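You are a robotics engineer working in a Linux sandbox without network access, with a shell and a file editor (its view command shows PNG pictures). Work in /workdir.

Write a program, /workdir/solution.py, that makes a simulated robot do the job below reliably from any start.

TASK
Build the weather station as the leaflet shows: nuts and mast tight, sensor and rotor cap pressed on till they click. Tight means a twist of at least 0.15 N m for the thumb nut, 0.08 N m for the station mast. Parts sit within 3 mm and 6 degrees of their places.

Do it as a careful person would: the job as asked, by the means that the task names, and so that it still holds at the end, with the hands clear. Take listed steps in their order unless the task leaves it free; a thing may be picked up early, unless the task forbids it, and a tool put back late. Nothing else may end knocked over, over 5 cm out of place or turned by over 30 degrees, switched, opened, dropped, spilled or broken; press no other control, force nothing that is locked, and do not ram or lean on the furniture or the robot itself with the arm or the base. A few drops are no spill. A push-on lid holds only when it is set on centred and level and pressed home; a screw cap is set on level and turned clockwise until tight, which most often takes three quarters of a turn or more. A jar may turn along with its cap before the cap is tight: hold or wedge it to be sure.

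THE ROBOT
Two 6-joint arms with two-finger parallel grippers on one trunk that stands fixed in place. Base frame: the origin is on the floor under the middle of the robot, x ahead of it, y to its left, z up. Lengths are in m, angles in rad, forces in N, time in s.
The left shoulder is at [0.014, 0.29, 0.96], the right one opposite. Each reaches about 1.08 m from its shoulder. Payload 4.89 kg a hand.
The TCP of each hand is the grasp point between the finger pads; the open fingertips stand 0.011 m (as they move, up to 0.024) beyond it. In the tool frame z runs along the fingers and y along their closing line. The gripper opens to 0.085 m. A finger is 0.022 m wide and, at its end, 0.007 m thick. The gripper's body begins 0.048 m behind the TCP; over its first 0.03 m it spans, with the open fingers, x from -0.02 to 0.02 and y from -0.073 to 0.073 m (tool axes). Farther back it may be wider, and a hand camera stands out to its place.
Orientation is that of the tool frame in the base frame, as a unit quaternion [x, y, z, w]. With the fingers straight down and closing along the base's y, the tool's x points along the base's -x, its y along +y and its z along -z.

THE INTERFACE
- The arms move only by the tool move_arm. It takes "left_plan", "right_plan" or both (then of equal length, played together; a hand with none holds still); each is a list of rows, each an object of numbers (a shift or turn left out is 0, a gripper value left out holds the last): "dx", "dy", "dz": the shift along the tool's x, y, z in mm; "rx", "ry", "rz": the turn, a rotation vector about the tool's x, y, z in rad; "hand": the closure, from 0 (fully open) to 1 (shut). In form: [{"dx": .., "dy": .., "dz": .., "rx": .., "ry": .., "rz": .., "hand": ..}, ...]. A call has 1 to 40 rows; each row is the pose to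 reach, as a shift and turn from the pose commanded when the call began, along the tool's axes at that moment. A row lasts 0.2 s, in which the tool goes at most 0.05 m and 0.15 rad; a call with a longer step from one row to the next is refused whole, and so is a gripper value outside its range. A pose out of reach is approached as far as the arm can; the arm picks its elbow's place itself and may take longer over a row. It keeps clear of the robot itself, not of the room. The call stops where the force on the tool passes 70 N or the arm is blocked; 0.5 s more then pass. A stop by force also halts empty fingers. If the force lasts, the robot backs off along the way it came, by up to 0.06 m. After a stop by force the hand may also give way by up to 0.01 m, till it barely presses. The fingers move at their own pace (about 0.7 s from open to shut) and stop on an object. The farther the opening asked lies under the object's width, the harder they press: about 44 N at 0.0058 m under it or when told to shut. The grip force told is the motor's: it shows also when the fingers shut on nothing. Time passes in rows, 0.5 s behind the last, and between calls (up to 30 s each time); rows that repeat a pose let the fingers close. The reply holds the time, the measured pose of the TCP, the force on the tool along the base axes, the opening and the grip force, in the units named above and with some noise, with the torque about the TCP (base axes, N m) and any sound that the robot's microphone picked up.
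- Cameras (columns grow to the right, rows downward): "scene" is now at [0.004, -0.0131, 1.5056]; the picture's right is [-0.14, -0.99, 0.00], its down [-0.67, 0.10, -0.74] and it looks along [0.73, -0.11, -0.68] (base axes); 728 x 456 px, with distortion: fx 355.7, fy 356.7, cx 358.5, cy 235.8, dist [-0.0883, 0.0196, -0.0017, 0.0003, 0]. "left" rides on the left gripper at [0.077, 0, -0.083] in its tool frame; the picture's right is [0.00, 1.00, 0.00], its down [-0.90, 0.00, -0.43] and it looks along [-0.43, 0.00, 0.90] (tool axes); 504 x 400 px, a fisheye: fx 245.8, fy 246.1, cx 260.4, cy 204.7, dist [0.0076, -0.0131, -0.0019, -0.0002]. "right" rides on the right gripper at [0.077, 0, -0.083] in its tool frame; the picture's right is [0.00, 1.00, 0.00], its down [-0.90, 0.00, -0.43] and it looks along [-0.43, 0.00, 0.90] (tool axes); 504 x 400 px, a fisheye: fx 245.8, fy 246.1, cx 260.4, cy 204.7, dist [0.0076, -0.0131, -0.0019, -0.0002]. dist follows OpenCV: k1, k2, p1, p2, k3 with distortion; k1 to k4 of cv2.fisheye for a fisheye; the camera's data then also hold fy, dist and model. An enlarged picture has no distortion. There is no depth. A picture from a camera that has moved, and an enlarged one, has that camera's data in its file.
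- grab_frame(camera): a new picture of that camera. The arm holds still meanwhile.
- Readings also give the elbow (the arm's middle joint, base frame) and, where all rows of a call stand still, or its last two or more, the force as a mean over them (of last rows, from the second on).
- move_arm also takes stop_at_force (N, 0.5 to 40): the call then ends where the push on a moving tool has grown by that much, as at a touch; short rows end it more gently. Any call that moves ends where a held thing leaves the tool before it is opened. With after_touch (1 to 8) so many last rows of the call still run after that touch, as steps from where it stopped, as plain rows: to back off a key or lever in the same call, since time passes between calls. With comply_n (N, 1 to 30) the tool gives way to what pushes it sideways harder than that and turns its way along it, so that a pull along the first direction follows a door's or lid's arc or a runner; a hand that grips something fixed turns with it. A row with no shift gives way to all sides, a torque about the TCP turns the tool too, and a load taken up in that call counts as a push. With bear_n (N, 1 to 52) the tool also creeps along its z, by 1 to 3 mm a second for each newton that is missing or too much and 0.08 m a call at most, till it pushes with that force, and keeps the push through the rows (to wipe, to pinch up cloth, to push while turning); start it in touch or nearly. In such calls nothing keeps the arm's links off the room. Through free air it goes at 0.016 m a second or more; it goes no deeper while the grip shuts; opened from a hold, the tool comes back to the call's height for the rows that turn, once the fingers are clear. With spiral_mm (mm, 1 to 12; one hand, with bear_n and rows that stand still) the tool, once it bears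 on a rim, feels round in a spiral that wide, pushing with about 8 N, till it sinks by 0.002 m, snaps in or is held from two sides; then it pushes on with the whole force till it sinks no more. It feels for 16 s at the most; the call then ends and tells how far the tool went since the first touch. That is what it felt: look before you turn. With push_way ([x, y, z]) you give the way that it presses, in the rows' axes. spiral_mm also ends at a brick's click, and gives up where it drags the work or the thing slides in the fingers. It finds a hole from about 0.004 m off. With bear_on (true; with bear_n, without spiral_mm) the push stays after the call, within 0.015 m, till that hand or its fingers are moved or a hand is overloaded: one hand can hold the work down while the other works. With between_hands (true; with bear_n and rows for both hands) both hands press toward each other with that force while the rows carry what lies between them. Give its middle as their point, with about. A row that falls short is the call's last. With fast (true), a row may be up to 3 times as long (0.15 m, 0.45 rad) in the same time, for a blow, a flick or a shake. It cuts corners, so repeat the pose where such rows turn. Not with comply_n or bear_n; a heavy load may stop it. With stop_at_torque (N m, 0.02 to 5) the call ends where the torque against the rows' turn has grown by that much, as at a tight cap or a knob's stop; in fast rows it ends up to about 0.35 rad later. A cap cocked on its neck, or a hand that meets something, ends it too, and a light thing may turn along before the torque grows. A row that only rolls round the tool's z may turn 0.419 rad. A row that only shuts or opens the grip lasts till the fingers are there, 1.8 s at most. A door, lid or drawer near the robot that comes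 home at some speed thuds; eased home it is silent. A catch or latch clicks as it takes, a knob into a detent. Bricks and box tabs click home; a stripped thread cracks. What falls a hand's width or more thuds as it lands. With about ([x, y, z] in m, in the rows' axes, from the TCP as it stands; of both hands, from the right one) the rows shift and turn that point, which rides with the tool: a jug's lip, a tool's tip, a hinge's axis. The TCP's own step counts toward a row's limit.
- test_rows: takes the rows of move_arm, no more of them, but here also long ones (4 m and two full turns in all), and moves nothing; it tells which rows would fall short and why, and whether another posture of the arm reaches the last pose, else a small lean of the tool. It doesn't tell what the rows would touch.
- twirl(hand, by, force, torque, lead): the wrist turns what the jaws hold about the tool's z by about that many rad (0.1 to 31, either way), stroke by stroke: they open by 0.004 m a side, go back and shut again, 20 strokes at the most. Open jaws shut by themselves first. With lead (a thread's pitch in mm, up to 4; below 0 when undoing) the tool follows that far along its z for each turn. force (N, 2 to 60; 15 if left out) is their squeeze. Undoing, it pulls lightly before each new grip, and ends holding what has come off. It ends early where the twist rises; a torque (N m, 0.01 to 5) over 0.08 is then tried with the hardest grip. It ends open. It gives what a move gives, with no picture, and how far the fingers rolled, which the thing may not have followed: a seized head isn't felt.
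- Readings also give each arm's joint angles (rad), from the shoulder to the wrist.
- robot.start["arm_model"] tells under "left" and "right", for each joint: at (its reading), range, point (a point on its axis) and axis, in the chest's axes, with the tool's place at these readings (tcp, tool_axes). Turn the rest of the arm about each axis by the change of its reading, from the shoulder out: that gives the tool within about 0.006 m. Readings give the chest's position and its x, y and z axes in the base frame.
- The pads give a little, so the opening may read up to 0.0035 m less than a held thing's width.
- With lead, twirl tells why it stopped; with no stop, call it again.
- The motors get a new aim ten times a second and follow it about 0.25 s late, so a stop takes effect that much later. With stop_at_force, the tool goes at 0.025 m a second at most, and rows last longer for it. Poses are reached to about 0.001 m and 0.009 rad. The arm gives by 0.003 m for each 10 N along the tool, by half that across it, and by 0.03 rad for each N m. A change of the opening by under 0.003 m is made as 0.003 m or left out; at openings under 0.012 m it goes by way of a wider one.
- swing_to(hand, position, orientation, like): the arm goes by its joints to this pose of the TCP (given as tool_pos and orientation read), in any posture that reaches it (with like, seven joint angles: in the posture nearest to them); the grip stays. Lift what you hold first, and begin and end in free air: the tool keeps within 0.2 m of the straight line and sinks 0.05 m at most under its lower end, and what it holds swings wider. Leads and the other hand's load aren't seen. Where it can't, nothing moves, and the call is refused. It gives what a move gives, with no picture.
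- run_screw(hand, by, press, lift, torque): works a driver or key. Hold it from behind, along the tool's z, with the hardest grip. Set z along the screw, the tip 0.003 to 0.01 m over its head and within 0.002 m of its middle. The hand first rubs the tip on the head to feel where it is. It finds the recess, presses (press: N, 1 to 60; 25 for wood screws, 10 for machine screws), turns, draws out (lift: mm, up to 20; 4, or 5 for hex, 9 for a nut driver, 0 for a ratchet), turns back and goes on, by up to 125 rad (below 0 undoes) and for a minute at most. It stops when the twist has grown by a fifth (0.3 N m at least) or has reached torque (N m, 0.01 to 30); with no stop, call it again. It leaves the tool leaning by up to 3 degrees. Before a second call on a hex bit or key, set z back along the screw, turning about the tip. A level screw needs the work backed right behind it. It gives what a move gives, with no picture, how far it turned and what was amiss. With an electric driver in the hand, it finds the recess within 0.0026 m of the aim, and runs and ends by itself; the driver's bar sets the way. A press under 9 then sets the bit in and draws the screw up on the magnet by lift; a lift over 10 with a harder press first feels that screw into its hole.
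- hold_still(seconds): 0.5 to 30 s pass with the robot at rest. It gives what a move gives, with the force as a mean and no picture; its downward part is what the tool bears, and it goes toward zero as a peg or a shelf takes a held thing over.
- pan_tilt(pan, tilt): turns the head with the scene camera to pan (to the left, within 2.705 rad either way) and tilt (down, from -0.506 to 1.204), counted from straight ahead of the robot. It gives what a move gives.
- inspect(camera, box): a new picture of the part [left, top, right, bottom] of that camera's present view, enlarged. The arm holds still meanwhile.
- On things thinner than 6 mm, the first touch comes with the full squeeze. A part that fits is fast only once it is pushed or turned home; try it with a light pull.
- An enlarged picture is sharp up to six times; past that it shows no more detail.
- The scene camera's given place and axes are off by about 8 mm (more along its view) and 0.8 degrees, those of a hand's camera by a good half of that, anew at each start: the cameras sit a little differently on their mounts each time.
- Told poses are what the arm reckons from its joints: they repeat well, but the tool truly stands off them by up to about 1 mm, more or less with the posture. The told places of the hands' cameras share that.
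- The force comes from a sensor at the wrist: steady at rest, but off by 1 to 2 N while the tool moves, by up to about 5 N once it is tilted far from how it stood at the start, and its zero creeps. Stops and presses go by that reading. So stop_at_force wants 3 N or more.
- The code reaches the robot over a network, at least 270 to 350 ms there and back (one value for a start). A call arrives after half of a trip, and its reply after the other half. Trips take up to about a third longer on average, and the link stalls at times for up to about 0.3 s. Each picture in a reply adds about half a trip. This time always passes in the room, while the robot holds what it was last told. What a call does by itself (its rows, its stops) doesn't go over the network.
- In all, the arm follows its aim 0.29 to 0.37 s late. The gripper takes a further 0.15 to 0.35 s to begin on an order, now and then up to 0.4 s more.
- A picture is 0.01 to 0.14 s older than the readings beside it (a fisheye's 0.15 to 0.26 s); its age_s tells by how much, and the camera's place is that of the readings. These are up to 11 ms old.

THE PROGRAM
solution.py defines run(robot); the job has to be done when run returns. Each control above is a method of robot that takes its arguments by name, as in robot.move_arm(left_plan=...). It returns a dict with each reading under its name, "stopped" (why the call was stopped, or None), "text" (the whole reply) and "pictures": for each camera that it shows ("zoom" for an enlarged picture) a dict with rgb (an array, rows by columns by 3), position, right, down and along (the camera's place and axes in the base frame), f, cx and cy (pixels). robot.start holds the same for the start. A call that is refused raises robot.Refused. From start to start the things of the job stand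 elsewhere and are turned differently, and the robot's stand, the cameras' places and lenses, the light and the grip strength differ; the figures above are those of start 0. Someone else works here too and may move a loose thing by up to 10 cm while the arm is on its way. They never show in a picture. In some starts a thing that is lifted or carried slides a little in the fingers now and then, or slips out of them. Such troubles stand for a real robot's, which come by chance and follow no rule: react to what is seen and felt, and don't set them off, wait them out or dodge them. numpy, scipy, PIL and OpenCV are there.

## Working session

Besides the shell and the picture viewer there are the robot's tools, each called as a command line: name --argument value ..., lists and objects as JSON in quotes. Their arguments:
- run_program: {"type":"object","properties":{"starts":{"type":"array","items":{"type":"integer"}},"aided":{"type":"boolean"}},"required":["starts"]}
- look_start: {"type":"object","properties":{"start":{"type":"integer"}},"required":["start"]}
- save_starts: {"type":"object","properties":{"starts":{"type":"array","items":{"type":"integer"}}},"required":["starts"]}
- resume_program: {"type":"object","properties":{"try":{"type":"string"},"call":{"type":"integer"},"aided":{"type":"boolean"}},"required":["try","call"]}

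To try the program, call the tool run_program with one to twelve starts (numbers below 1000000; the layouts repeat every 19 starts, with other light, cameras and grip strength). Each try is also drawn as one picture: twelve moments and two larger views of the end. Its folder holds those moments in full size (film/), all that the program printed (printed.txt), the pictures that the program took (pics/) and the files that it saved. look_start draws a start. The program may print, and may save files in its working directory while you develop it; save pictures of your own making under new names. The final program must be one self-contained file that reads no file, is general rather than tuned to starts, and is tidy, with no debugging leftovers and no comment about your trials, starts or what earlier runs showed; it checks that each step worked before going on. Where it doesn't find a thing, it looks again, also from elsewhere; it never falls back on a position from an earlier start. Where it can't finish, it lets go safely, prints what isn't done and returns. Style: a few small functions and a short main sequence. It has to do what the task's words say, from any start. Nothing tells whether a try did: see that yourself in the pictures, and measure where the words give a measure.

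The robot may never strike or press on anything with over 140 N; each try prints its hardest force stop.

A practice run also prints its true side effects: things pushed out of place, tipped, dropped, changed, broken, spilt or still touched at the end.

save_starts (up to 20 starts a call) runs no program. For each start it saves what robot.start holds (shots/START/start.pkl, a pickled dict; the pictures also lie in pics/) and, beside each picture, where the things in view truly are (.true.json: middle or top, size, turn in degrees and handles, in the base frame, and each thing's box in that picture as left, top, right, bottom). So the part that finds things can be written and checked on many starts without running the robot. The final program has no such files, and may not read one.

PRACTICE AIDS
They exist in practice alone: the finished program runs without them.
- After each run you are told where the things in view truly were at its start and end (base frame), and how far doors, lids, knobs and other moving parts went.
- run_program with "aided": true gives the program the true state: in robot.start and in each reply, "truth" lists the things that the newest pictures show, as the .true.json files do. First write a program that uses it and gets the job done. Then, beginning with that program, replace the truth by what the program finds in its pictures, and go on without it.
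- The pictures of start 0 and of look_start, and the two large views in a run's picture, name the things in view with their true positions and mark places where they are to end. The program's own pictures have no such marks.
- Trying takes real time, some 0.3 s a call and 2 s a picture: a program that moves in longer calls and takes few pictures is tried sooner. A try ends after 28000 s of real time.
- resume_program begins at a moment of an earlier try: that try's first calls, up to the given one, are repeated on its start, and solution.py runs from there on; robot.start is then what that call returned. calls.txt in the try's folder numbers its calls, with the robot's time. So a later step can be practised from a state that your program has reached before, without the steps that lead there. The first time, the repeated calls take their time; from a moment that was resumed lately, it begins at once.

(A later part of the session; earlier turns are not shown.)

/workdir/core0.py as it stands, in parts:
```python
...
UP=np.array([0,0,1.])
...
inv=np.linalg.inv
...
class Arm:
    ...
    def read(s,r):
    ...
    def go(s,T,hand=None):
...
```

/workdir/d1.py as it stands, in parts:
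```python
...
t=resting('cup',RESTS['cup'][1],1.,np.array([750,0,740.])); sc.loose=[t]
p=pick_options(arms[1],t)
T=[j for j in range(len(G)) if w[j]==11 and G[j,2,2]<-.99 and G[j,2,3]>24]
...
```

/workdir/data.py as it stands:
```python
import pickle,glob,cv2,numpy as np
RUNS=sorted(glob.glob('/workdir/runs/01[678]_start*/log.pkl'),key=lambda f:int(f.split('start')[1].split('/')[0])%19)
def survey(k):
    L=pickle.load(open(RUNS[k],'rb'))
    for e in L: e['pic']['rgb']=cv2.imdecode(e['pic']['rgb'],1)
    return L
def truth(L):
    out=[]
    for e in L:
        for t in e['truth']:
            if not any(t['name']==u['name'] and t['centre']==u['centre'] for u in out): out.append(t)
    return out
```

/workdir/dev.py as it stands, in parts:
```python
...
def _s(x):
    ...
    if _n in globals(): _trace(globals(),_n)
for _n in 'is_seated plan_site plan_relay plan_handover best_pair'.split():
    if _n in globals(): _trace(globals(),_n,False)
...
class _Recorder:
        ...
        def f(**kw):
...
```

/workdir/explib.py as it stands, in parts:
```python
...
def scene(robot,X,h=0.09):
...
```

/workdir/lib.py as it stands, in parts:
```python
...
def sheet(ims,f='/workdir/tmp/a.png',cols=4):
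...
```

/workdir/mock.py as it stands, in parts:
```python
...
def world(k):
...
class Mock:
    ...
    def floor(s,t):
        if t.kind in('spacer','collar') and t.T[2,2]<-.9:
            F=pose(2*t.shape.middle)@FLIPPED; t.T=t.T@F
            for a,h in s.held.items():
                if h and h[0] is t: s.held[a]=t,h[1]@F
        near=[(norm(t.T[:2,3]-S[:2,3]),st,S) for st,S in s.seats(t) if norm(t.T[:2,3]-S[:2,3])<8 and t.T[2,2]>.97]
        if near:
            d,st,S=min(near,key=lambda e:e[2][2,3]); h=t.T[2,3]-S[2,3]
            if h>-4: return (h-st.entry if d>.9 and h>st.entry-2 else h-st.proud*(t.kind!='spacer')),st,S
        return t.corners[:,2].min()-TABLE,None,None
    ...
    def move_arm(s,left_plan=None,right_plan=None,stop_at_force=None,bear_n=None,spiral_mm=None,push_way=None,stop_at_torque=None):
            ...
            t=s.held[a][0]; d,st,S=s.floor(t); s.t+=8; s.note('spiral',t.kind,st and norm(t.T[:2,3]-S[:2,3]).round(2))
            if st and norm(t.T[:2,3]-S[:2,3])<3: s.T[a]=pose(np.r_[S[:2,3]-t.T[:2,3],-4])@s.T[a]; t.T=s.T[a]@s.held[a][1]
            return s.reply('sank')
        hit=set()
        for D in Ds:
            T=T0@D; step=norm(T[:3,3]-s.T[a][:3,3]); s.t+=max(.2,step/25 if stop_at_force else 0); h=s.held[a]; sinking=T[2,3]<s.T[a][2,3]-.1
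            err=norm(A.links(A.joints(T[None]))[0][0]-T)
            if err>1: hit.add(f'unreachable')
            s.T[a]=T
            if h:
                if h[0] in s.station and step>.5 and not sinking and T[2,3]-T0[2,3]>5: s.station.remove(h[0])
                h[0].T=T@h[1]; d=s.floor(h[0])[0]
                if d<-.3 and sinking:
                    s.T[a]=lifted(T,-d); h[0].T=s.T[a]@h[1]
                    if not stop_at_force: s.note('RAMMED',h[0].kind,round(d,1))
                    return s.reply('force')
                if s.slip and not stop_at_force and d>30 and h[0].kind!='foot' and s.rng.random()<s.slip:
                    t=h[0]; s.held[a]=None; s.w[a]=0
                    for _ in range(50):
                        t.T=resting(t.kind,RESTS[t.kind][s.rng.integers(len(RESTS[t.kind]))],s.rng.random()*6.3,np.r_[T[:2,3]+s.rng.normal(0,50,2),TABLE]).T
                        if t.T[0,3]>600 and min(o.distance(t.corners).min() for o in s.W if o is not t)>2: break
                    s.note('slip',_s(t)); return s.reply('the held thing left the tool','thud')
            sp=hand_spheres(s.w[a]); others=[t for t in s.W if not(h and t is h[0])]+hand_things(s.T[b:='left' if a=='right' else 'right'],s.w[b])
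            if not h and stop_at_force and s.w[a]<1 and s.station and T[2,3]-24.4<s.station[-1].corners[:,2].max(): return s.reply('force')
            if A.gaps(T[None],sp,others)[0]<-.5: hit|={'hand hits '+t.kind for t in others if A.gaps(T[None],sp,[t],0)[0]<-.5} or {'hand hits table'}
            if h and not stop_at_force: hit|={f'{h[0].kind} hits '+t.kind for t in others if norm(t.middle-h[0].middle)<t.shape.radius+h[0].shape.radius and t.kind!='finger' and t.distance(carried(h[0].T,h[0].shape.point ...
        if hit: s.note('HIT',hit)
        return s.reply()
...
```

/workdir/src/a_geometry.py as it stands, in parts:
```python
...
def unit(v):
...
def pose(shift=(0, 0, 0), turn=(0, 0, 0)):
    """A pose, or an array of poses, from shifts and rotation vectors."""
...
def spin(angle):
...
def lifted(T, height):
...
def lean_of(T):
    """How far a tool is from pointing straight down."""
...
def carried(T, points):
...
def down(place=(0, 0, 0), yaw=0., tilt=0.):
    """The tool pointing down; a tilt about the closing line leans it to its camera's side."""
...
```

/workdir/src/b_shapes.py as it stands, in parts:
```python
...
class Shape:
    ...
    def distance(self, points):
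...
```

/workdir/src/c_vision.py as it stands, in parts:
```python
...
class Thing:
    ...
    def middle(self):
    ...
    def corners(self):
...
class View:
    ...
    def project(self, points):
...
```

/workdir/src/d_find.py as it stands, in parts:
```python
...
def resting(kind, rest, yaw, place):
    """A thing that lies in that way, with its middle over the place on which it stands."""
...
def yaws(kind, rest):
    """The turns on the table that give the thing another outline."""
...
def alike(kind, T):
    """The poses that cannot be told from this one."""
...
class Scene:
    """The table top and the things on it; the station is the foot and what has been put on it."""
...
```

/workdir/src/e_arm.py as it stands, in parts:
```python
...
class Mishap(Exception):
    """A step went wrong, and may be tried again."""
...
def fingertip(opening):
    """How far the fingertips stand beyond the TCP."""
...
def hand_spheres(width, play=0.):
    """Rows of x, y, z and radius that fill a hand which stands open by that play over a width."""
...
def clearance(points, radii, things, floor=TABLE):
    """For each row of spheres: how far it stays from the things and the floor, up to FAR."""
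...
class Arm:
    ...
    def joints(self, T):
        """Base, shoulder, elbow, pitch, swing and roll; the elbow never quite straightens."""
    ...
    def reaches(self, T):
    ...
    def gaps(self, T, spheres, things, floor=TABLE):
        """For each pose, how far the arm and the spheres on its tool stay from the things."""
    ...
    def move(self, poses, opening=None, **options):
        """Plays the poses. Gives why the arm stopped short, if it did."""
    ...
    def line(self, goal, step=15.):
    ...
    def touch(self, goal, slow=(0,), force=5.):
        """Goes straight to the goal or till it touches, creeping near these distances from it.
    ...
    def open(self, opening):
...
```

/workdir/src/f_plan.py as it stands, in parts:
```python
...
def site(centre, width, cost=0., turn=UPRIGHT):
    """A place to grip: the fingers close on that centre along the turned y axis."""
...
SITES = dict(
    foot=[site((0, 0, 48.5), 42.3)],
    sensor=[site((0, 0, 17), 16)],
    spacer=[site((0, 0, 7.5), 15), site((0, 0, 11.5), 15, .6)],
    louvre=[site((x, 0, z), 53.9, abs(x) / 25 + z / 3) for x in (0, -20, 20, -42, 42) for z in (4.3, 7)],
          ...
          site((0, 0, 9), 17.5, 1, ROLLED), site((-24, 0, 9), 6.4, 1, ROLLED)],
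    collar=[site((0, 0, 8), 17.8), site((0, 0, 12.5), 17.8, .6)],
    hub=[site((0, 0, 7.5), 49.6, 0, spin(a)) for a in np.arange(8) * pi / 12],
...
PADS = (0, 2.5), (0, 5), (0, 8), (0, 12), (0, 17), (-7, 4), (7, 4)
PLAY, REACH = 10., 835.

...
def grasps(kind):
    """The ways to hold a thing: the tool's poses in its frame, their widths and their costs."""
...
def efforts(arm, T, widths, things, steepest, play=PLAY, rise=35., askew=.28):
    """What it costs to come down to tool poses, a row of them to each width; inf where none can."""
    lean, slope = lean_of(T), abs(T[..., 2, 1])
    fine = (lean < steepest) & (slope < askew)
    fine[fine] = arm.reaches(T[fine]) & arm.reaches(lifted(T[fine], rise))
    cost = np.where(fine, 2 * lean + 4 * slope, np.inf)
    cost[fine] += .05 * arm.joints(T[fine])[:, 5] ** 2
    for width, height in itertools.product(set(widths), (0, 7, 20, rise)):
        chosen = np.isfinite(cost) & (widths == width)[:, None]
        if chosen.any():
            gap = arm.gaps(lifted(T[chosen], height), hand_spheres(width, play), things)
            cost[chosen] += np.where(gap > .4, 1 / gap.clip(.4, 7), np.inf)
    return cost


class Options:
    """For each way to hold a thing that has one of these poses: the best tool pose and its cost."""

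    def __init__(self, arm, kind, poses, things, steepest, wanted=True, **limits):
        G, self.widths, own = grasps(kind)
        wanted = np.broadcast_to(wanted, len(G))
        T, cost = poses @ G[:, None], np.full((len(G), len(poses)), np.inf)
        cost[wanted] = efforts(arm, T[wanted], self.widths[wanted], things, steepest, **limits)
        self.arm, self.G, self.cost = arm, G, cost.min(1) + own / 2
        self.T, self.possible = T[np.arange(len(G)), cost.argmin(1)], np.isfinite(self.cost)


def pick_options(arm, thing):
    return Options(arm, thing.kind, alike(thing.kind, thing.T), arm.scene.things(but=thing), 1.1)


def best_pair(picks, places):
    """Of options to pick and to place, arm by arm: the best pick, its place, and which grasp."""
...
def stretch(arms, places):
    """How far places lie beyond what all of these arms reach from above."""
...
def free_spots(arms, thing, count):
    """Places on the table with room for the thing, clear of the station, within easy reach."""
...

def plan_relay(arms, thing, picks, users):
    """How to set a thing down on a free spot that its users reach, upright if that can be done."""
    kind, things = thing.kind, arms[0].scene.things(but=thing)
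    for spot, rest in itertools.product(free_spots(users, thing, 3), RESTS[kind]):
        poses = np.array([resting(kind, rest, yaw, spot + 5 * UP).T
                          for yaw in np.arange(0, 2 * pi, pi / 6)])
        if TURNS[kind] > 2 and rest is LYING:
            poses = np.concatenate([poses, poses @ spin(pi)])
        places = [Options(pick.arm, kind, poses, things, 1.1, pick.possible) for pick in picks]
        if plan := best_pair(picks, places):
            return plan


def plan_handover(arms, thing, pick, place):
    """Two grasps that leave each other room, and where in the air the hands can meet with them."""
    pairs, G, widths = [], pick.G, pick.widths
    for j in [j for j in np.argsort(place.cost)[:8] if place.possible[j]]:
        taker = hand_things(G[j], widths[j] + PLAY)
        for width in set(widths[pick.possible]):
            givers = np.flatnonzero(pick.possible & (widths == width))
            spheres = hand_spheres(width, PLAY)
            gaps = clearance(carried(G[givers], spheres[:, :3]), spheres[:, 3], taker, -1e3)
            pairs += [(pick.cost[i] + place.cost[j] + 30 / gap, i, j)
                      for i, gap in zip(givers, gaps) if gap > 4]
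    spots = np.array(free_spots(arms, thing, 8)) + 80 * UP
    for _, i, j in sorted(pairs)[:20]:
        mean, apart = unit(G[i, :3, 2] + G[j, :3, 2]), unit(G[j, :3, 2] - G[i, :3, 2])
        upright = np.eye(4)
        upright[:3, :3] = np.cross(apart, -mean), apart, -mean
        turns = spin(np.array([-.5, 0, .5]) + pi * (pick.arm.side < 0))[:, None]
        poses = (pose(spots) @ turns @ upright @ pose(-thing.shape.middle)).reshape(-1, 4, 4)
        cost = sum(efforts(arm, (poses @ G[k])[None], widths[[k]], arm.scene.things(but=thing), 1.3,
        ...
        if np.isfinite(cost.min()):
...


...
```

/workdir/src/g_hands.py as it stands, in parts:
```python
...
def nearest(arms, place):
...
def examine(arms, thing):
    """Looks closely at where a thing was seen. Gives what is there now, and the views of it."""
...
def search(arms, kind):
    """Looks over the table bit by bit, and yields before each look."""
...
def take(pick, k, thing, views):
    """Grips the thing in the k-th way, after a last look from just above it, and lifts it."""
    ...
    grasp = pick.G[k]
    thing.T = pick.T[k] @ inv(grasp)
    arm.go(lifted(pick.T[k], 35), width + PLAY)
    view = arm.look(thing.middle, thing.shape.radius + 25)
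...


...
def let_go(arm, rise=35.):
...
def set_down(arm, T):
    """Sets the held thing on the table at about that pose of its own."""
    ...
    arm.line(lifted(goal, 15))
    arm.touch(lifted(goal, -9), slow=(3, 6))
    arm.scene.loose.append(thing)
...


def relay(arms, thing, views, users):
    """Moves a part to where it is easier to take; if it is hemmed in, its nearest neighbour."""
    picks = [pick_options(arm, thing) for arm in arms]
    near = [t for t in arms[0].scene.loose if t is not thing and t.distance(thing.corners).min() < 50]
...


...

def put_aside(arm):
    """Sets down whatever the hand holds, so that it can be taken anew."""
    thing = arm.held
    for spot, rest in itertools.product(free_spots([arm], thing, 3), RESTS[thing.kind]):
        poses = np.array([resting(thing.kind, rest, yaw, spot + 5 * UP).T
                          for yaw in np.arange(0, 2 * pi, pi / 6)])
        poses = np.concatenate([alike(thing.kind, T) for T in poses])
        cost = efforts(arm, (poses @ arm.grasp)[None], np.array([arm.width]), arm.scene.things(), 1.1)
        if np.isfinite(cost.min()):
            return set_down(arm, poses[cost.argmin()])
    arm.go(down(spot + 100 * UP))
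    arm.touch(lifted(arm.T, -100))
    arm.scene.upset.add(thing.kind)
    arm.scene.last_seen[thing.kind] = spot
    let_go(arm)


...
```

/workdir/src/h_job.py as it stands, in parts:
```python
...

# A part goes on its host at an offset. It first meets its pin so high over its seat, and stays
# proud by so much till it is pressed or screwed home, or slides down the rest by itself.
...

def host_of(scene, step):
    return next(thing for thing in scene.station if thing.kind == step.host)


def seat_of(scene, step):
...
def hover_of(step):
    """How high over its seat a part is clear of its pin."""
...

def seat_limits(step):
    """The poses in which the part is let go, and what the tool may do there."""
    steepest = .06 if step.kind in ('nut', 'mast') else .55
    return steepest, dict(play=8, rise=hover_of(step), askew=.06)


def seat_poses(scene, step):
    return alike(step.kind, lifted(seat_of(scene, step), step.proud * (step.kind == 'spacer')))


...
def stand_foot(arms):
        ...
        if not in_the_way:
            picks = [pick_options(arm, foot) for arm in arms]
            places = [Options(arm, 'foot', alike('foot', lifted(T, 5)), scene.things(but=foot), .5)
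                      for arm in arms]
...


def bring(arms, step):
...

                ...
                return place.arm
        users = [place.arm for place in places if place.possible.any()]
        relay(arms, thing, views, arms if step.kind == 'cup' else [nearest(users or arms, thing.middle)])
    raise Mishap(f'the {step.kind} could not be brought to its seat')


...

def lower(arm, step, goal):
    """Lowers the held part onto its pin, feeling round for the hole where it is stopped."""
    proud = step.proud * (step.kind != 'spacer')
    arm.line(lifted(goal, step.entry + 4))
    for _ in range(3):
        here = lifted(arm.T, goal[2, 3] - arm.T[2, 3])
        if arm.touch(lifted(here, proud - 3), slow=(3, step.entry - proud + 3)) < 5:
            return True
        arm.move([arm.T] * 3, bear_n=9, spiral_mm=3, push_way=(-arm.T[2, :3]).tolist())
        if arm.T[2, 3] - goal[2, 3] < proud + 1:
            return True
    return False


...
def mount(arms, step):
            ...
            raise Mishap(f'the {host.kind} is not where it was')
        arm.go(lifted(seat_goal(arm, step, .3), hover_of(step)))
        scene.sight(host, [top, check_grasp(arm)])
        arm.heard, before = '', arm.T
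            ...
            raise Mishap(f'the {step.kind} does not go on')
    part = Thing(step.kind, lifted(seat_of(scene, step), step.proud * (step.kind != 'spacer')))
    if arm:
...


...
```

```bash
cd /workdir && cat > ed.py <<'EOF'
import glob,re
def path(p): return glob.glob(f'/workdir/src/{p}_*.py')[0] if len(p)==1 else p
def rep(p,a,b,n=1):
    p=path(p); s=open(p).read(); assert s.count(a)>=1,(p,a); assert n==0 or s.count(a)==n,(p,a,s.count(a)); open(p,'w').write(s.replace(a,b))
def fn(p,name,new):
    "replace a function or method"
    p=path(p); s=open(p).read(); m=re.search(rf'^( *)(def|class) {name}\b.*\n((\1 +.*|\s*)\n)*',s+'\n',re.M); assert m,name
    old=m.group(0).rstrip('\n'); assert old in s; open(p,'w').write(s.replace(old,new.strip('\n')))
EOF
python3 - <<'EOF'
from ed import *
rep('f',"""    foot=[site((0, 0, 48.5), 42.3)],
    sensor=[site((0, 0, 17), 16)],""","""    foot=[site((0, 0, 48.5), 42.3, 5 * norm(turn), pose(turn=turn))
          for turn in box((0, -.13, .13), (0, .13), [0])],
    sensor=[site((0, 0, 17), 16), site((0, 0, 6), 16, 2), site((0, 0, 28), 12.9, 2)],""")
rep('f',"if gap > 4]","if gap > 2.5]")
fn('f','Options','''
class Options:
    """For each way to hold a thing that has one of these poses: the best tool pose and its cost."""

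    def __init__(self, arm, kind, poses, things, steepest=1.1, wanted=True, play=PLAY, **limits):
        G, widths, own = grasps(kind)
        wanted = np.broadcast_to(wanted, len(G))
        costs = np.full((len(G), len(poses)), np.inf)
        costs[wanted] = efforts(arm, poses @ G[wanted, None], widths[wanted], things, steepest, play,
                                **limits)
        self.arm, self.G, self.widths, self.play = arm, G, widths, play
        self.costs, self.T = costs + own[:, None] / 2, poses[costs.argmin(1)] @ G
        self.cost = self.costs.min(1)
        self.possible = np.isfinite(self.cost)
''')
fn('f','pick_options','''
def pick_options(arms, thing, play=PLAY):
    return [Options(arm, thing.kind, alike(thing.kind, thing.T), arm.scene.things(but=thing), play=play)
            for arm in arms]
''')
fn('f','plan_relay','''
def resting_poses(arms, thing):
    """Yields, for free spots and for each way to lie: rows of like poses, one to each turn."""
    for spot, rest in itertools.product(free_spots(arms, thing, 3), RESTS[thing.kind]):
        yield np.array([alike(thing.kind, resting(thing.kind, rest, yaw, spot + UP).T)
                        for yaw in yaws(thing.kind, rest)[::2]])


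def plan_relay(thing, picks, users, uses):
    """How to set a thing down where its users reach it; if that can be done, ready for a use."""
    things, plans = users[0].scene.things(but=thing), []

    def options(poses, holds):
        return [Options(hold.arm, thing.kind, poses.reshape(-1, 4, 4), things, wanted=hold.possible)
                for hold in holds]

    def costs(poses, holds):
        return np.min([(new.costs + hold.cost[:, None]).min(0).reshape(len(poses), -1).min(1)
                       for new, hold in zip(options(poses, holds), holds)], 0)
    for poses in resting_poses(users, thing):
        total = costs(poses, picks) + (costs(poses, uses).clip(0, 100) if uses else 0)
        plans.append((total.min() + len(plans), poses[total.argmin()]))
        if total.min() < 100:
            break
    return best_pair(picks, options(min(plans, key=lambda plan: plan[0])[1], picks))
''')
rep('g',"arm.go(lifted(pick.T[k], 35), width + PLAY)","arm.go(lifted(pick.T[k], 35), width + pick.play)")
fn('g','relay','''
def relay(arms, thing, views, users, uses=()):
    """Moves a part to where it is easier to take; if it is hemmed in, its nearest neighbour."""
    for play in (PLAY, PLAY / 2):
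        if plan := plan_relay(thing, pick_options(arms, thing, play), users, uses):
            pick, place, k = plan
            take(pick, k, thing, views)
            return set_down(pick.arm, place.T[k] @ inv(place.G[k]))
    near = [t for t in arms[0].scene.loose if t is not thing and t.distance(thing.corners).min() < 50]
    if near and uses is not None:
        other, views = examine(arms, min(near, key=lambda t: t.distance(thing.corners).min()))
        return other and relay(arms, other, views, [nearest(arms, other.middle)], None)
    raise Mishap(f'the {thing.kind} lies where it cannot be taken')
''')
fn('g','put_aside','''
def put_aside(arm):
    """Sets down whatever the hand holds, so that it can be taken anew."""
    thing = arm.held
    for poses in resting_poses([arm], thing):
        poses = poses.reshape(-1, 4, 4)
        cost = efforts(arm, (poses @ arm.grasp)[None], np.array([arm.width]), arm.scene.things(), 1.1)
        if np.isfinite(cost.min()):
            return set_down(arm, poses[cost.argmin()])
    arm.go(down(free_spots([arm], thing, 1)[0] + 100 * UP))
    arm.touch(lifted(arm.T, -100))
    arm.scene.upset.add(thing.kind)
    arm.scene.last_seen[thing.kind] = thing.middle
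    let_go(arm)
''')
rep('h',"picks = [pick_options(arm, foot) for arm in arms]","picks = pick_options(arms, foot)")
rep('h',"lifted(T, 5)), scene.things(but=foot), .5)","lifted(T, 1)), scene.things(but=foot), .5)")
rep('h',"picks = [pick_options(arm, thing) for arm in arms]","picks = pick_options(arms, thing)")
rep('h',"""        users = [place.arm for place in places if place.possible.any()]
        relay(arms, thing, views, arms if step.kind == 'cup' else [nearest(users or arms, thing.middle)])
""","""        users = [place.arm for place in places if place.possible.any()] or arms
        relay(arms, thing, views, arms if step.kind == 'cup' else [nearest(users, thing.middle)], places)
""")
rep('g',"arm.touch(lifted(goal, -9), slow=(3, 6))","arm.touch(lifted(goal, -6), slow=(3, 6))")
EOF
export OMP_NUM_THREADS=1 OPENBLAS_NUM_THREADS=1; (timeout 570 python3 mock.py 1 15 6 &  timeout 570 python3 mock.py 3 4 5; wait)
```

```text
3 on:20 cpu 136 The weather station is built. | calls 606 t 1625 cpu 137 ["HIT {'hand hits vane'}"]
1 on:5 cpu 147 the spacer was not between the fingers. | the spacer could not be brought to its seat.x8 | Not finished: the spacer could not be brought to its seat. Not yet put on: spacer, louvre, spacer, spacer, roof, nut, nut, mast, vane, collar, hub, cup, cup, cup, cap. | calls 722 t 1437 cpu 147 ["HIT {'sensor hits peg_board'}", 'DROP spacer 8.9']
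15 on:20 cpu 133 The weather station is built. | calls 601 t 1575 cpu 280 ["HIT {'hand hits vane'}"]
4 on:9 cpu 167 the roof lies where it cannot be taken.x8 | Not finished: the roof lies where it cannot be taken. Not yet put on: roof, nut, nut, mast, vane, collar, hub, cup, cup, cup, cap. | calls 350 t 832 cpu 304 []
6 on:20 cpu 136 The weather station is built. | calls 565 t 1524 cpu 417 []
5 on:16 cpu 118 the cup lies where it cannot be taken.x8 | Not finished: the cup lies where it cannot be taken. Not yet put on: cup, cup, cup, cap. | calls 494 t 1349 cpu 421 []
```

```bash
cd /workdir && cat > f.sh <<'EOF'
grep -v "examine\|locate\|move_arm\|> find\|< find\|check_grasp" $1 | cut -c18-190
EOF
chmod +x f.sh; ./f.sh tmp/mock3.txt | grep -m1 -B5 -A2 "HIT"; echo; ./f.sh tmp/mock1.txt | grep -m1 -B12 -A32 "not between";  echo; ./f.sh tmp/mock4.txt | grep -m1 -A6 "mount  roof"; echo;  ./f.sh tmp/mock5.txt | grep -m1 -A6 "mount  cup"
cat > d1.py <<'EOF'
import sys; sys.argv=['x']
exec(open("mock.py").read())
from t4 import views
ims=[]
for k,kind in((4,'roof'),(5,'cup')):
    W=world(k); t=max([t for t in W if t.kind==kind],key=lambda t:t.middle[0]); print(k,_s(t),[(_s(o),o.distance(t.corners).min().round()) for o in W if o.distance(t.corners).min()<60])
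    L,V=views(k)
    v=min(V,key=lambda v:norm(v.project(t.middle)-250)); ims.append(np.uint8(v.rgb))
sheet(ims,cols=2)
EOF
python3 d1.py
```

```text
     settle mast(676.2,-131.6,108.5 up1.00) (v441 v443) moved [-0.1, -0.1, 2.1] turn [-0.0, 0.0, 0.0] share 0.68
   > lower right vane#14 [676.3,-131.6,187.9 lean0.01]
     = touch right [676.3,-131.6,184.9 lean0.00] -> 4.21
   < lower -> True
   MOCK seated vane off 0.3 drop 0.0
   MOCK HIT {'hand hits vane'}
     settle vane(676.0,-131.7,161.1 up1.00) (v448) moved [-0.1, -0.1, 1.1] turn [-0.0, -0.0, 1.6] share 0.33
   = is_seated right vane(676.3,-131.5,160.0 up1.00) -> True

   < lower -> True
   MOCK seated louvre off 0.17 drop 0.0
     settle louvre(688.9,-129.2,55.2 up1.00) (v146) moved [0.1, -0.0, 0.3] turn [0.0, -0.0, 0.0] share 0.81
   = is_seated left louvre(688.8,-129.2,54.9 up1.00) -> True
 > mount  spacer#5
   > bring  spacer#5
           settle spacer(831.7,146.4,9.6 up1.00 c0.63) (v148 v150) moved [0.2, 0.2, 1.5] turn [-0.0, 0.0, 0.1] share 0.21
     = best_pair (left:55 right:44) (left:31 right:31) -> (left:55 left:31 36)
     > take left:55 36 spacer(831.7,146.4,9.6 up1.00 c0.71) (v148 v150)
         settle spacer(831.7,146.7,9.6 up1.00 c0.71) (v148 v150 v152) moved [0.0, 0.3, 0.1] turn [0.0, 0.0, 0.0] share 0.20
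       = touch left [831.8,146.7,36.4 lean0.00] -> 0.07
       MOCK DROP spacer 8.9
     ! take Mishap('the spacer was not between the fingers')
   ! bring Mishap('the spacer was not between the fingers')
 ! mount Mishap('the spacer was not between the fingers')
 > mount  spacer#5
   > bring  spacer#5
           settle spacer(1030.5,80.9,-0.1 up1.00 c1.21) (v162 v164) moved [0.0, -0.0, -0.1] turn [0.0, -0.0, -0.0] share 0.82
     = best_pair (left:14 right:0) (left:31 right:31) -> (left:14 left:31 298)
     > take left:14 298 spacer(1030.5,80.9,0.0 up1.00 c1.32) (v162 v164)
         settle spacer(1030.5,80.9,0.3 up1.00 c1.32) (v162 v164 v167) moved [-0.0, 0.0, 0.3] turn [-0.0, -0.0, 0.2] share 0.85
       = touch left [1026.7,82.4,32.9 lean0.52] -> 0.04
   < bring -> left
     settle foot(688.9,-129.1,-0.1 up1.00 c1.41) (v173) moved [0.1, 0.0, -0.0] turn [-0.0, 0.0, 0.0] share 0.98
       settle spacer(684.1,-166.3,136.8 up1.00) (v175) moved [0.1, -0.0, -0.1] turn [-0.1, -0.2, 0.2] share 0.95
     settle foot(688.9,-129.2,0.1 up1.00 c1.41) (v173 v175) moved [0.0, -0.0, 0.2] turn [-0.0, 0.0, 0.0] share 0.97
   > lower left spacer#5 [680.2,-167.9,101.8 lean0.52]
     = touch left [680.2,-167.9,98.8 lean0.52] -> 3.12
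   < lower -> True
   MOCK seated spacer off 0.2 drop 0.0
     settle spacer(684.1,-166.4,68.9 up1.00) (v180) moved [0.0, -0.0, -0.1] turn [0.0, -0.0, -0.0] share 0.91
   = is_seated left spacer(684.1,-166.4,69.1 up1.00) -> True
 > mount  spacer#6
   > bring  spacer#6
           settle spacer(974.5,219.8,7.9 up-0.00 c1.09) (v182 v184) moved [-0.1, -0.2, 0.1] turn [-0.0, 0.0, 1.0] share 0.85
     = best_pair (left:14 right:0) (left:31 right:31) -> None
     > relay  spacer(974.5,219.8,7.9 up-0.00 c1.35) (v182 v184) (left) (left:31 right:31)
       = best_pair (left:14 right:0) (left:6 right:0) -> (left:14 left:6 136)
       = plan_relay spacer(974.5,219.8,7.9 up-0.00 c1.35) (left:14 right:0) (left) (left:31 right:31) -> (left:14 left:6 136)
       > take left:14 136 spacer(974.5,219.8,7.9 up-0.00 c1.35) (v182 v184)
           settle spacer(974.5,219.9,7.7 up0.00 c1.35) (v182 v184 v186) moved [0.0, 0.0, -0.2] turn [-0.0, 0.0, 0.2] share 0.87
         = touch left [969.0,209.7,28.8 lean0.52] -> 0.04
       > set_down left [883.0,300.0,8.4 lean1.57]
             settle spacer(882.9,299.9,38.2 up0.01) (v192) moved [-0.0, 0.0, -0.1] turn [0.1, 1.1, -0.2] share 0.87
         = touch left [871.2,300.0,23.5 lean0.53] -> 5.18

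 > mount  roof#10
   > bring  roof#10
           settle roof(983.2,161.0,0.3 up1.00 c1.33) (v283 v285) moved [-0.0, -0.0, 0.1] turn [0.0, -0.0, -0.0] share 0.86
     = best_pair (left:0 right:0) (left:476 right:700) -> None
     = plan_handover  roof(983.2,161.0,0.3 up1.00 c1.36) left:0 right:700 -> None
     = plan_handover  roof(983.2,161.0,0.3 up1.00 c1.36) right:0 left:476 -> None
     > relay  roof(983.2,161.0,0.3 up1.00 c1.36) (v283 v285) (left) (left:476 right:700)

 > mount  cup#17
   > bring  cup#17
           settle cup(965.1,-267.4,7.7 up-0.07 c1.32) (v448 v450) moved [-0.0, 0.1, 0.2] turn [0.4, 0.6, 0.1] share 0.92
     = best_pair (left:0 right:0) (left:2 right:1) -> None
     = plan_handover  cup(965.1,-267.4,7.7 up-0.07 c1.42) left:0 right:1 -> None
     = plan_handover  cup(965.1,-267.4,7.7 up-0.07 c1.42) right:0 left:2 -> None
     > relay  cup(965.1,-267.4,7.7 up-0.07 c1.42) (v448 v450)  (left:2 right:1)
4 roof(983.1,161.0,0.0 up1.00) [('peg_board(814.5,208.0,0.0 up1.00)', np.float64(57.0)), ('roof(983.1,161.0,0.0 up1.00)', np.float64(0.0)), ('spacer(973.0,39.3,0.0 up1.00)', np.float64(52.0))]
5 cup(954.0,-501.5,7.4 up-0.01) [('cup(954.0,-501.5,7.4 up-0.01)', np.float64(-0.0)), ('cap(927.5,-576.2,0.0 up1.00)', np.float64(54.0))]
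```

```bash
cd /workdir && ./f.sh tmp/mock1.txt | grep -m1 -A60 "mount  spacer#6" | grep "plan_relay\|touch\|best_pair" | head -14; cat > d1.py <<'EOF'
import sys; sys.argv=['x']
exec(open("mock.py").read())
for k in range(19):
    m=Mock(k); sc=Scene(); arms=[Arm(m,n,sc) for n in('left','right')]; sc.loose=m.W; out=[]
    for t in m.W:
        if t.kind in KIT:
            n=sum(p.possible.sum() for p in pick_options(arms,t))
            if n<3:
                sc.loose=[x for x in m.W if x.kind in FIXTURES]; n2=sum(p.possible.sum() for p in pick_options(arms,t)); n5=sum(p.possible.sum() for p in pick_options(arms,t,5))
                sc.loose=[]; n3=sum(p.possible.sum() for p in pick_options(arms,t)); sc.loose=m.W
                r=t.middle[:2]-nearest(arms,t.middle).base[:2]
                out.append(f'{_s(t)} {n},{n2},{n5},{n3} r={norm(r):.0f} a={np.degrees(np.arccos(abs(unit(r)@unit(t.T[:2,0])))):.0f}')
    far={kind:int(max(norm(t.middle[:2]-nearest(arms,t.middle).base[:2]) for t in m.W if t.kind==kind)) for kind in('louvre','roof','cup','mast','vane','hub','nut')}
    print(k,out,list(far.values()))
EOF
python3 d1.py
```

```text
     = best_pair (left:14 right:0) (left:31 right:31) -> None
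       = best_pair (left:14 right:0) (left:6 right:0) -> (left:14 left:6 136)
       = plan_relay spacer(974.5,219.8,7.9 up-0.00 c1.35) (left:14 right:0) (left) (left:31 right:31) -> (left:14 left:6 136)
         = touch left [969.0,209.7,28.8 lean0.52] -> 0.04
         = touch left [871.2,300.0,23.5 lean0.53] -> 5.18
     = best_pair (left:20 right:0) (left:31 right:31) -> None
       = best_pair (left:20 right:0) (left:20 right:0) -> (left:20 left:20 42)
       = plan_relay spacer(882.9,299.9,7.8 up-0.00 c1.33) (left:20 right:0) (left) (left:31 right:31) -> (left:20 left:20 42)
         = touch left [875.4,300.0,27.0 lean0.00] -> 0.11
         = touch left [875.5,299.9,21.9 lean0.00] -> 5.14
     = best_pair (left:20 right:0) (left:31 right:31) -> None
       = best_pair (left:20 right:0) (left:20 right:0) -> (left:20 left:20 42)
       = plan_relay spacer(882.9,299.9,7.8 up-0.00 c1.32) (left:20 right:0) (left) (left:31 right:31) -> (left:20 left:20 42)
         = touch left [875.5,300.0,27.0 lean0.00] -> 0.08
0 [] [802, 915, 695, 807, 928, 754, 968]
1 [] [758, 890, 705, 759, 1009, 786, 930]
2 [] [941, 915, 864, 801, 893, 992, 852]
3 [] [736, 910, 923, 794, 913, 606, 965]
4 ['roof(983.1,161.0,0.0 up1.00) 0,0,0,0 r=959 a=84'] [885, 958, 902, 855, 680, 744, 879]
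5 ['cup(965.0,-267.3,7.8 up-0.07) 0,0,0,0 r=904 a=53'] [837, 914, 922, 813, 705, 710, 710]
6 [] [823, 907, 756, 836, 609, 627, 913]
7 ['cup(648.6,-259.7,9.2 up0.02) 0,354,356,354 r=638 a=2', 'cap(685.9,-208.1,8.0 up1.00) 0,62,62,62 r=661 a=19'] [817, 872, 895, 794, 654, 866, 789]
8 [] [734, 843, 908, 831, 959, 879, 888]
9 [] [842, 990, 695, 876, 871, 700, 965]
10 [] [882, 976, 645, 816, 925, 676, 749]
11 [] [883, 984, 903, 862, 712, 846, 800]
12 ['spacer(994.6,222.3,7.4 up0.02) 0,0,4,0 r=953 a=75'] [829, 893, 725, 848, 626, 849, 1013]
13 [] [826, 937, 706, 780, 761, 859, 1035]
14 ['roof(1066.6,99.4,0.0 up1.00) 0,0,0,0 r=1056 a=52', 'louvre(977.6,-72.9,0.0 up1.00) 0,0,0,0 r=981 a=71'] [981, 1056, 806, 864, 933, 671, 706]
15 [] [695, 857, 926, 805, 905, 608, 1011]
16 ['roof(1007.8,29.0,0.0 up1.00) 0,0,0,0 r=1025 a=64'] [873, 1025, 935, 822, 940, 839, 857]
17 [] [757, 919, 760, 813, 943, 860, 981]
18 ['vane(889.8,-538.1,1.7 up1.00) 0,5,5,61 r=852 a=11'] [694, 960, 934, 814, 851, 886, 836]
```

```bash
cd /workdir && python3 - <<'EOF'
from ed import *
rep('f',"site((0, 0, 28), 12.9, 2)],","site((0, 0, 28), 12.9, 2),\n            site((0, 0, 17), 34, 2, ROLLED)],")
rep('f',"site((0, 0, 11.5), 15, .6)],","site((0, 0, 11.5), 15, .6), site((0, 0, 8), 16, 2, ROLLED)],")
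rep('f',"site((0, 0, 12.5), 17.8, .6)],","site((0, 0, 12.5), 17.8, .6), site((0, 0, 9), 18, 2, ROLLED)],")
rep('f',"""    for width, height in itertools.product(set(widths), (0, 7, 20, rise)):""","""    stages = (0, play), (0, 0), (7, play), (20, play), (rise, play)
    for width, (height, more) in itertools.product(set(widths), stages):""")
rep('f',"hand_spheres(width, play), things)","hand_spheres(width, more), things)")
rep('f','''def plan_handover(''','''def plan_rake(arm, thing):
    """Where to put the fingertips behind a far part, and how far they can then draw it nearer."""
    things, out, plans = arm.scene.things(but=thing), thing.middle - arm.base, []
    bottom, top = np.sort(thing.corners[:, 2])[[0, -1]]
    for yaw, tilt in box(np.arctan2(out[1], out[0]) + np.arange(-4, 5) / 4, (.3, .5, .7, .9), [0])[:, :2]:
        way = spin(yaw)[:3, 0]
        behind = ((thing.corners - thing.middle) @ way).max() + 5 + (top - bottom) * np.tan(tilt)
        corner = np.r_[(thing.middle + behind * way)[:2], bottom + 2]
        for T in down(corner, yaw, tilt) @ pose((11, 0, -fingertip(RAKE))) @ spin(np.array([0, pi])):
            shifts = pose(np.outer(np.arange(0, 200, 10), -way))
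            moved = carried(shifts[np.maximum(np.arange(20) - int(behind - thing.shape.radius) // 10, 0)],
                            thing.corners)
    return


def plan_handover(''')
EOF
python3 - <<'EOF'
from ed import *
fn('f','plan_rake','''
def plan_rake(arm, thing):
    """Where to put the fingertips behind a far part, and the shift that draws it nearer."""
    things, out, plans = arm.scene.things(but=thing), thing.middle - arm.base, []
    bottom, top = np.sort(thing.corners[:, 2])[[0, -1]]
    for turn, tilt in itertools.product(np.linspace(-1, 1, 9), (.3, .5, .7, .9)):
        yaw = np.arctan2(out[1], out[0]) + turn
        way, slack = spin(yaw)[:3, 0], 5 + (top - bottom) * np.tan(tilt)
        behind = thing.middle + way * (((thing.corners - thing.middle) @ way).max() + slack)
        T = down(np.r_[behind[:2], bottom + 2], yaw, -tilt) @ pose((-11, 0, -fingertip(RAKE)))
        T = T @ spin(np.array([0, pi]))
        cost = efforts(arm, T[None], np.array([RAKE]), things, 1, play=0)[0]
        shifts = np.outer(np.arange(0, 160, 10), -way)
        free = clearance(thing.corners + 2 * UP + shifts[:, None], 0, things) > 1
        shift = shifts[max(np.cumprod(free).sum() - 1, 0)]
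        plans.append((cost.min() + max(norm((out + shift)[:2]), REACH) / 10, T[cost.argmin()],
                      shift - slack * way))
    cost, T, shift = min(plans, key=lambda plan: plan[0])
    return (T, shift) if np.isfinite(cost) else None
''')
rep('f',"PLAY, REACH = 10., 835.","PLAY, RAKE, REACH = 10., 45., 835.")
rep('g','''def relay(''','''def rake(arm, thing, T, shift):
    arm.go(lifted(T, 30), RAKE)
    if arm.touch(T) < 3:
        arm.touch(pose(shift) @ T, slow=(norm(shift) - 10,), force=8)
        thing.T = pose((arm.T - T)[:3, 3] * (.9, .9, 0)) @ thing.T
    arm.line(lifted(arm.T, 30))


def relay(''')
rep('g','''    near = [t for''','''    arm = nearest(arms, thing.middle)
    if thing.shape.radius > 50 and stretch([arm], thing.middle) > 70 and (plan := plan_rake(arm, thing)):
        return rake(arm, thing, *plan)
    near = [t for''')
s=open(path('h')).read()
a=s.index('# A part goes'); b=s.index('def host_of')
s=s[:a]+'''# A part goes on its host at an offset. It meets its pin so high over its seat (entry), stays proud by
# so much till it is pressed or screwed home, or is left to slide down the last bit by itself.
Step = collections.namedtuple('Step', 'kind host offset entry proud slide', defaults=(0, 0))


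def on_rods(kind, height, **rest):
    return [Step(kind, 'foot', pose((x, 0, height)), 125 - height, **rest) for x in (-ROD_X, ROD_X)]


STEPS = [
    Step('sensor', 'foot', pose(50 * UP), 8, proud=1.3),
    *on_rods('spacer', 50, slide=8), Step('louvre', 'foot', pose(55 * UP), 59),
    *on_rods('spacer', 69, slide=6), Step('louvre', 'foot', pose(74 * UP), 40),
    *on_rods('spacer', 88, slide=6), Step('roof', 'foot', pose(93 * UP), 21),
    *on_rods('nut', 107, proud=5.4),
    Step('mast', 'roof', pose(14 * UP), 12, proud=4),
    Step('vane', 'mast', pose(51.5 * UP), 69.5),
    Step('collar', 'mast', pose(69 * UP), 52, slide=6),
    Step('hub', 'mast', pose(87 * UP), 34),
    *[Step('cup', 'hub', third @ pose((SOCKET_X, 0, 15.6)), 13) for third in THIRDS],
    Step('cap', 'hub', pose(26 * UP), 8, proud=1.5)]


'''+s[b:]
open(path('h'),'w').write(s)
fn('h','seat_limits','''
def seat_limits(step):
    """How far the tool may lean as it sets the part on, and the room that it needs."""
    steepest = .06 if step.kind in ('nut', 'mast') else .55
    return steepest, dict(play=8, rise=hover_of(step) - step.slide, askew=.06)
''')
rep('h',"lifted(seat_of(scene, step), step.proud * (step.kind == 'spacer'))","lifted(seat_of(scene, step), step.slide)")
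fn('h','lower','''
def lower(arm, step, goal):
    """Lowers the held part onto its pin, feeling round for the hole where it is stopped."""
    entry = step.entry - step.slide
    arm.line(lifted(goal, entry + 4))
    end = 0 if step.slide else step.proud - 3
    for _ in range(3):
        arm.touch(lifted(arm.T, goal[2, 3] + end - arm.T[2, 3]), slow=(3, entry - end))
        if arm.T[2, 3] - goal[2, 3] < step.proud + 2:
            return True
        arm.move([arm.T] * 3, bear_n=9, spiral_mm=3, push_way=(-arm.T[2, :3]).tolist())
    return arm.T[2, 3] - goal[2, 3] < step.proud + 1
''')
rep('h',"hover_of(step)))\n        scene.sight","hover_of(step) - step.slide))\n        scene.sight")
rep('h',"step.proud * (step.kind != 'spacer')))","step.proud))")
rep('mock.py',"st.proud*(t.kind!='spacer')","st.proud",0)
rep('mock.py',"""{'hand hits '+t.kind for t in others""","""{'hand hits '+t.kind+str(sp[(t.distance(carried(T,sp[:,:3]))-sp[:,3]).argmin()].round().tolist()) for t in others""")
rep('mock.py',"""            sp=hand_spheres(s.w[a]);""","""            if stop_at_force and not h and abs(s.w[a]-RAKE)<.1:
                for t in s.W:
                    if t.kind in KIT and A.gaps(T[None],hand_spheres(s.w[a]),[t],0)[0]<0: t.T=pose((T-P)[:3,3]*(1,1,0))@t.T
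            sp=hand_spheres(s.w[a]);""")
rep('mock.py',"            s.T[a]=T\n","            P=s.T[a]; s.T[a]=T\n")
rep('dev.py',"plan_handover best_pair","plan_handover plan_rake best_pair")
EOF
cat > d1.py <<'EOF'
import sys; sys.argv=['x']
exec(open("mock.py").read())
np.set_printoptions(suppress=True,precision=2,linewidth=150)
m=Mock(5); sc=Scene(); arms=[Arm(m,n,sc) for n in('left','right')]
t=min(m.W,key=lambda t:norm(t.middle[:2]-(965,-267))); print(t.T, t.corners[:,2].min())
G,w,c=grasps('cup'); T=t.T@G; f=(lean_of(T)<1.1)&(abs(T[:,2,1])<.28); print(f.sum(),arms[1].reaches(T[f]).sum(),arms[1].reaches(lifted(T[f],35)).sum(), norm(t.middle[:2]-arms[1].base[:2]))
print(arms[1].joints(T[f])[:,2].round(2)[::6])
EOF
python3 d1.py; export OMP_NUM_THREADS=1 OPENBLAS_NUM_THREADS=1; (timeout 570 python3 mock.py 1 14 7 &  timeout 570 python3 mock.py 16 4 18; wait)
```

```text
[[  -0.48   -0.02    0.88  965.  ]
 [  -0.87    0.11   -0.47 -267.26]
 [  -0.08   -0.99   -0.07  747.79]
 [   0.      0.      0.      1.  ]] 740.6014837135676
428 254 254 903.9300885152334
[0.22 0.22 0.98 0.22 0.52 1.08 0.22 0.8  0.22 0.22 0.97 0.22 0.52 1.06 0.22 0.82 0.22 0.22 0.96 0.22 0.52 1.08 0.22 0.8  0.22 0.22 0.97 0.22 0.52
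 1.06 0.22 0.79 0.22 0.22 0.99 0.22 0.48 1.07 0.5  0.4  0.44 0.49 0.32 0.52 0.22 0.51 0.42 0.51 0.42 0.45 0.49 0.22 0.52 0.22 0.22 1.2  0.22 0.52
 1.32 0.22 0.94 1.32 0.22 1.18 0.22 0.93 0.22 0.58 1.34 0.22 0.91 1.33]
1 on:20 cpu 91 The weather station is built. | calls 604 t 1621 cpu 92 ["HIT {'sensor hits peg_board'}", "HIT {'cup hits rotor_board'}", "HIT {'unreachable'}"]
16 on:9 cpu 123 the spacer could not be brought to its seat. | the spacer was not between the fingers. | the roof lies where it cannot be taken.x8 | Not finished: the roof lies where it cannot be taken. Not yet put on: roof, nut, nut, mast, vane, collar, hub, cup, cup, cup, cap. | calls 478 t 1133 cpu 123 []
14 on:6 cpu 98 the louvre lies where it cannot be taken.x8 | Not finished: the louvre lies where it cannot be taken. Not yet put on: louvre, spacer, spacer, roof, nut, nut, mast, vane, collar, hub, cup, cup, cup, cap. | calls 327 t 767 cpu 190 ["HIT {'sensor hits peg_board'}"]
4 on:9 cpu 137 the roof lies where it cannot be taken.x8 | Not finished: the roof lies where it cannot be taken. Not yet put on: roof, nut, nut, mast, vane, collar, hub, cup, cup, cup, cap. | calls 357 t 862 cpu 260 []
7 on:13 cpu 94 the vane is not on its seat. | Not finished: no vane is to be found. Not yet put on: vane, collar, hub, cup, cup, cup, cap. | calls 571 t 1660 cpu 284 ["HIT {'sensor hits peg_board'}", 'spiral vane 0.35', "HIT {'hand hits mast[0.0, 0.0, -57.0, 10.0]'}", 'DROP vane 157.2']
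18 on:20 cpu 84 The weather station is built. | calls 592 t 1608 cpu 345 ["HIT {'unreachable'}", "HIT {'vane hits rotor_board'}", "HIT {'hand hits hub[87.0, 8.0, -102.0, 24.0]'}"]
```

```bash
cd /workdir; ./f.sh tmp/mock4.txt | grep -m1 -A10 "mount  roof"; echo; ./f.sh tmp/mock7.txt | grep -m1 -A22 "mount  vane" | tail -16; echo; grep -m1 -B3 "unreachable" tmp/mock18.txt | cut -c1-170;  grep -m1 -B4 "unreachable" tmp/mock1.txt | cut -c1-170; grep -m1 -B4 "hand hits hub" tmp/mock18.txt | cut -c1-170; grep -m1 -B4 "sensor hits" tmp/mock1.txt | cut -c1-170
```

```text
 > mount  roof#10
   > bring  roof#10
           settle roof(983.2,161.0,0.3 up1.00 c1.32) (v290 v292) moved [-0.0, -0.0, 0.1] turn [0.0, -0.0, -0.0] share 0.86
     = best_pair (left:0 right:0) (left:394 right:570) -> None
     = plan_handover  roof(983.2,161.0,0.3 up1.00 c1.36) left:0 right:570 -> None
     = plan_handover  roof(983.2,161.0,0.3 up1.00 c1.36) right:0 left:394 -> None
     > relay  roof(983.2,161.0,0.3 up1.00 c1.36) (v290 v292) (left) (left:394 right:570)
       = best_pair (left:0 right:0) (left:0 right:0) -> None
       = plan_relay roof(983.2,161.0,0.3 up1.00 c1.36) (left:0 right:0) (left) (left:394 right:570) -> None
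       = best_pair (left:0 right:0) (left:0 right:0) -> None
       = plan_relay roof(983.2,161.0,0.3 up1.00 c1.36) (left:0 right:0) (left) (left:394 right:570) -> None

   < bring -> right
     settle mast(640.5,-35.5,106.6 up1.00) (v401) moved [0.5, 0.2, 0.1] turn [-0.0, 0.0, 0.0] share 0.66
       settle vane(640.5,-35.5,239.3 up1.00) (v403) moved [-0.0, 0.0, -0.3] turn [0.6, -0.2, 0.3] share 0.88
     settle mast(640.4,-35.5,107.5 up1.00) (v401 v403) moved [-0.0, 0.0, 0.9] turn [-0.0, 0.0, 0.0] share 0.70
   > lower right vane#14 [640.5,-35.2,186.6 lean0.01]
     = touch right [640.6,-35.2,183.6 lean0.01] -> 5.44
     MOCK spiral vane 0.35
     MOCK HIT {'hand hits mast[0.0, 0.0, -57.0, 10.0]'}
     = touch right [640.3,-35.5,183.6 lean0.01] -> 0.04
   < lower -> True
   MOCK DROP vane 157.2
   MOCK HIT {'hand hits mast[0.0, 0.0, -57.0, 10.0]'}
     settle vane(640.2,-35.6,158.4 up1.00) (v410) moved [-0.0, 0.1, -0.6] turn [0.0, -0.0, -0.1] share 0.21
   = is_seated right vane(640.2,-35.7,159.0 up1.00) -> False
 ! mount Mishap('the vane is not on its seat')
 > mount  vane#14

 408 1204.2 319.5     [move_arm right {'stop_at_force': 5.0}] z=153.8 w=30.0 F=[0, 0, 0] 
 408 1204.2 319.5   = touch right [670.4,13.5,153.9 lean0.55] -> 0.06
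 410 1209.4 319.6     [move_arm right {'stop_at_torque': 0.15}] z=153.8 w=19.4 F=[0, 0, 0] the torque grew
 411 1210.5 319.6   MOCK HIT {'unreachable'}
 560 1526.5  85.4       < check_grasp -> v560
 562 1533.1  85.7         settle cup(884.8,-32.7,76.1 up0.71) (v562) moved [0.5, -0.7, 0.9] turn [-0.0, 0.5, 0.1] share 0.91
 564 1537.1  85.8         [move_arm left {'stop_at_force': 5.0}] z=95.2 w=21.0 F=[0, 0, 0] 
 564 1537.1  85.8       = touch left [873.4,-18.8,95.2 lean0.78] -> 0.09
 566 1539.5  85.8       MOCK HIT {'unreachable'}
 482 1364.6 330.5       < check_grasp -> v482
 484 1369.5 330.9         settle cup(659.0,180.9,76.6 up0.71) (v484) moved [-0.0, -0.0, 1.4] turn [0.4, -0.1, -0.6] share 0.93
 486 1373.5 330.9         [move_arm left {'stop_at_force': 5.0}] z=95.6 w=21.0 F=[0, 0, 0] 
 486 1373.5 330.9       = touch left [664.6,197.9,95.6 lean0.78] -> 0.05
 488 1375.9 331.0       MOCK HIT {'hand hits hub[87.0, 8.0, -102.0, 24.0]'}
  70  165.3  14.1     > take left:78 154 sensor(799.8,215.1,15.2 up0.00 c1.26) (v68 v70)
  72  171.8  15.0         settle sensor(799.9,214.9,15.0 up0.00 c1.26) (v68 v70 v72) moved [-0.1, -0.0, -0.2] turn [-0.0, 0.0, -1.4] share 0.74
  74  175.8  15.0         [move_arm left {'stop_at_force': 5.0}] z=31.3 w=26.0 F=[0, 0, 0] 
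  74  175.8  15.0       = touch left [785.2,187.6,31.3 lean1.05] -> 0.08
  74  175.8  15.1       MOCK HIT {'sensor hits peg_board'}
```

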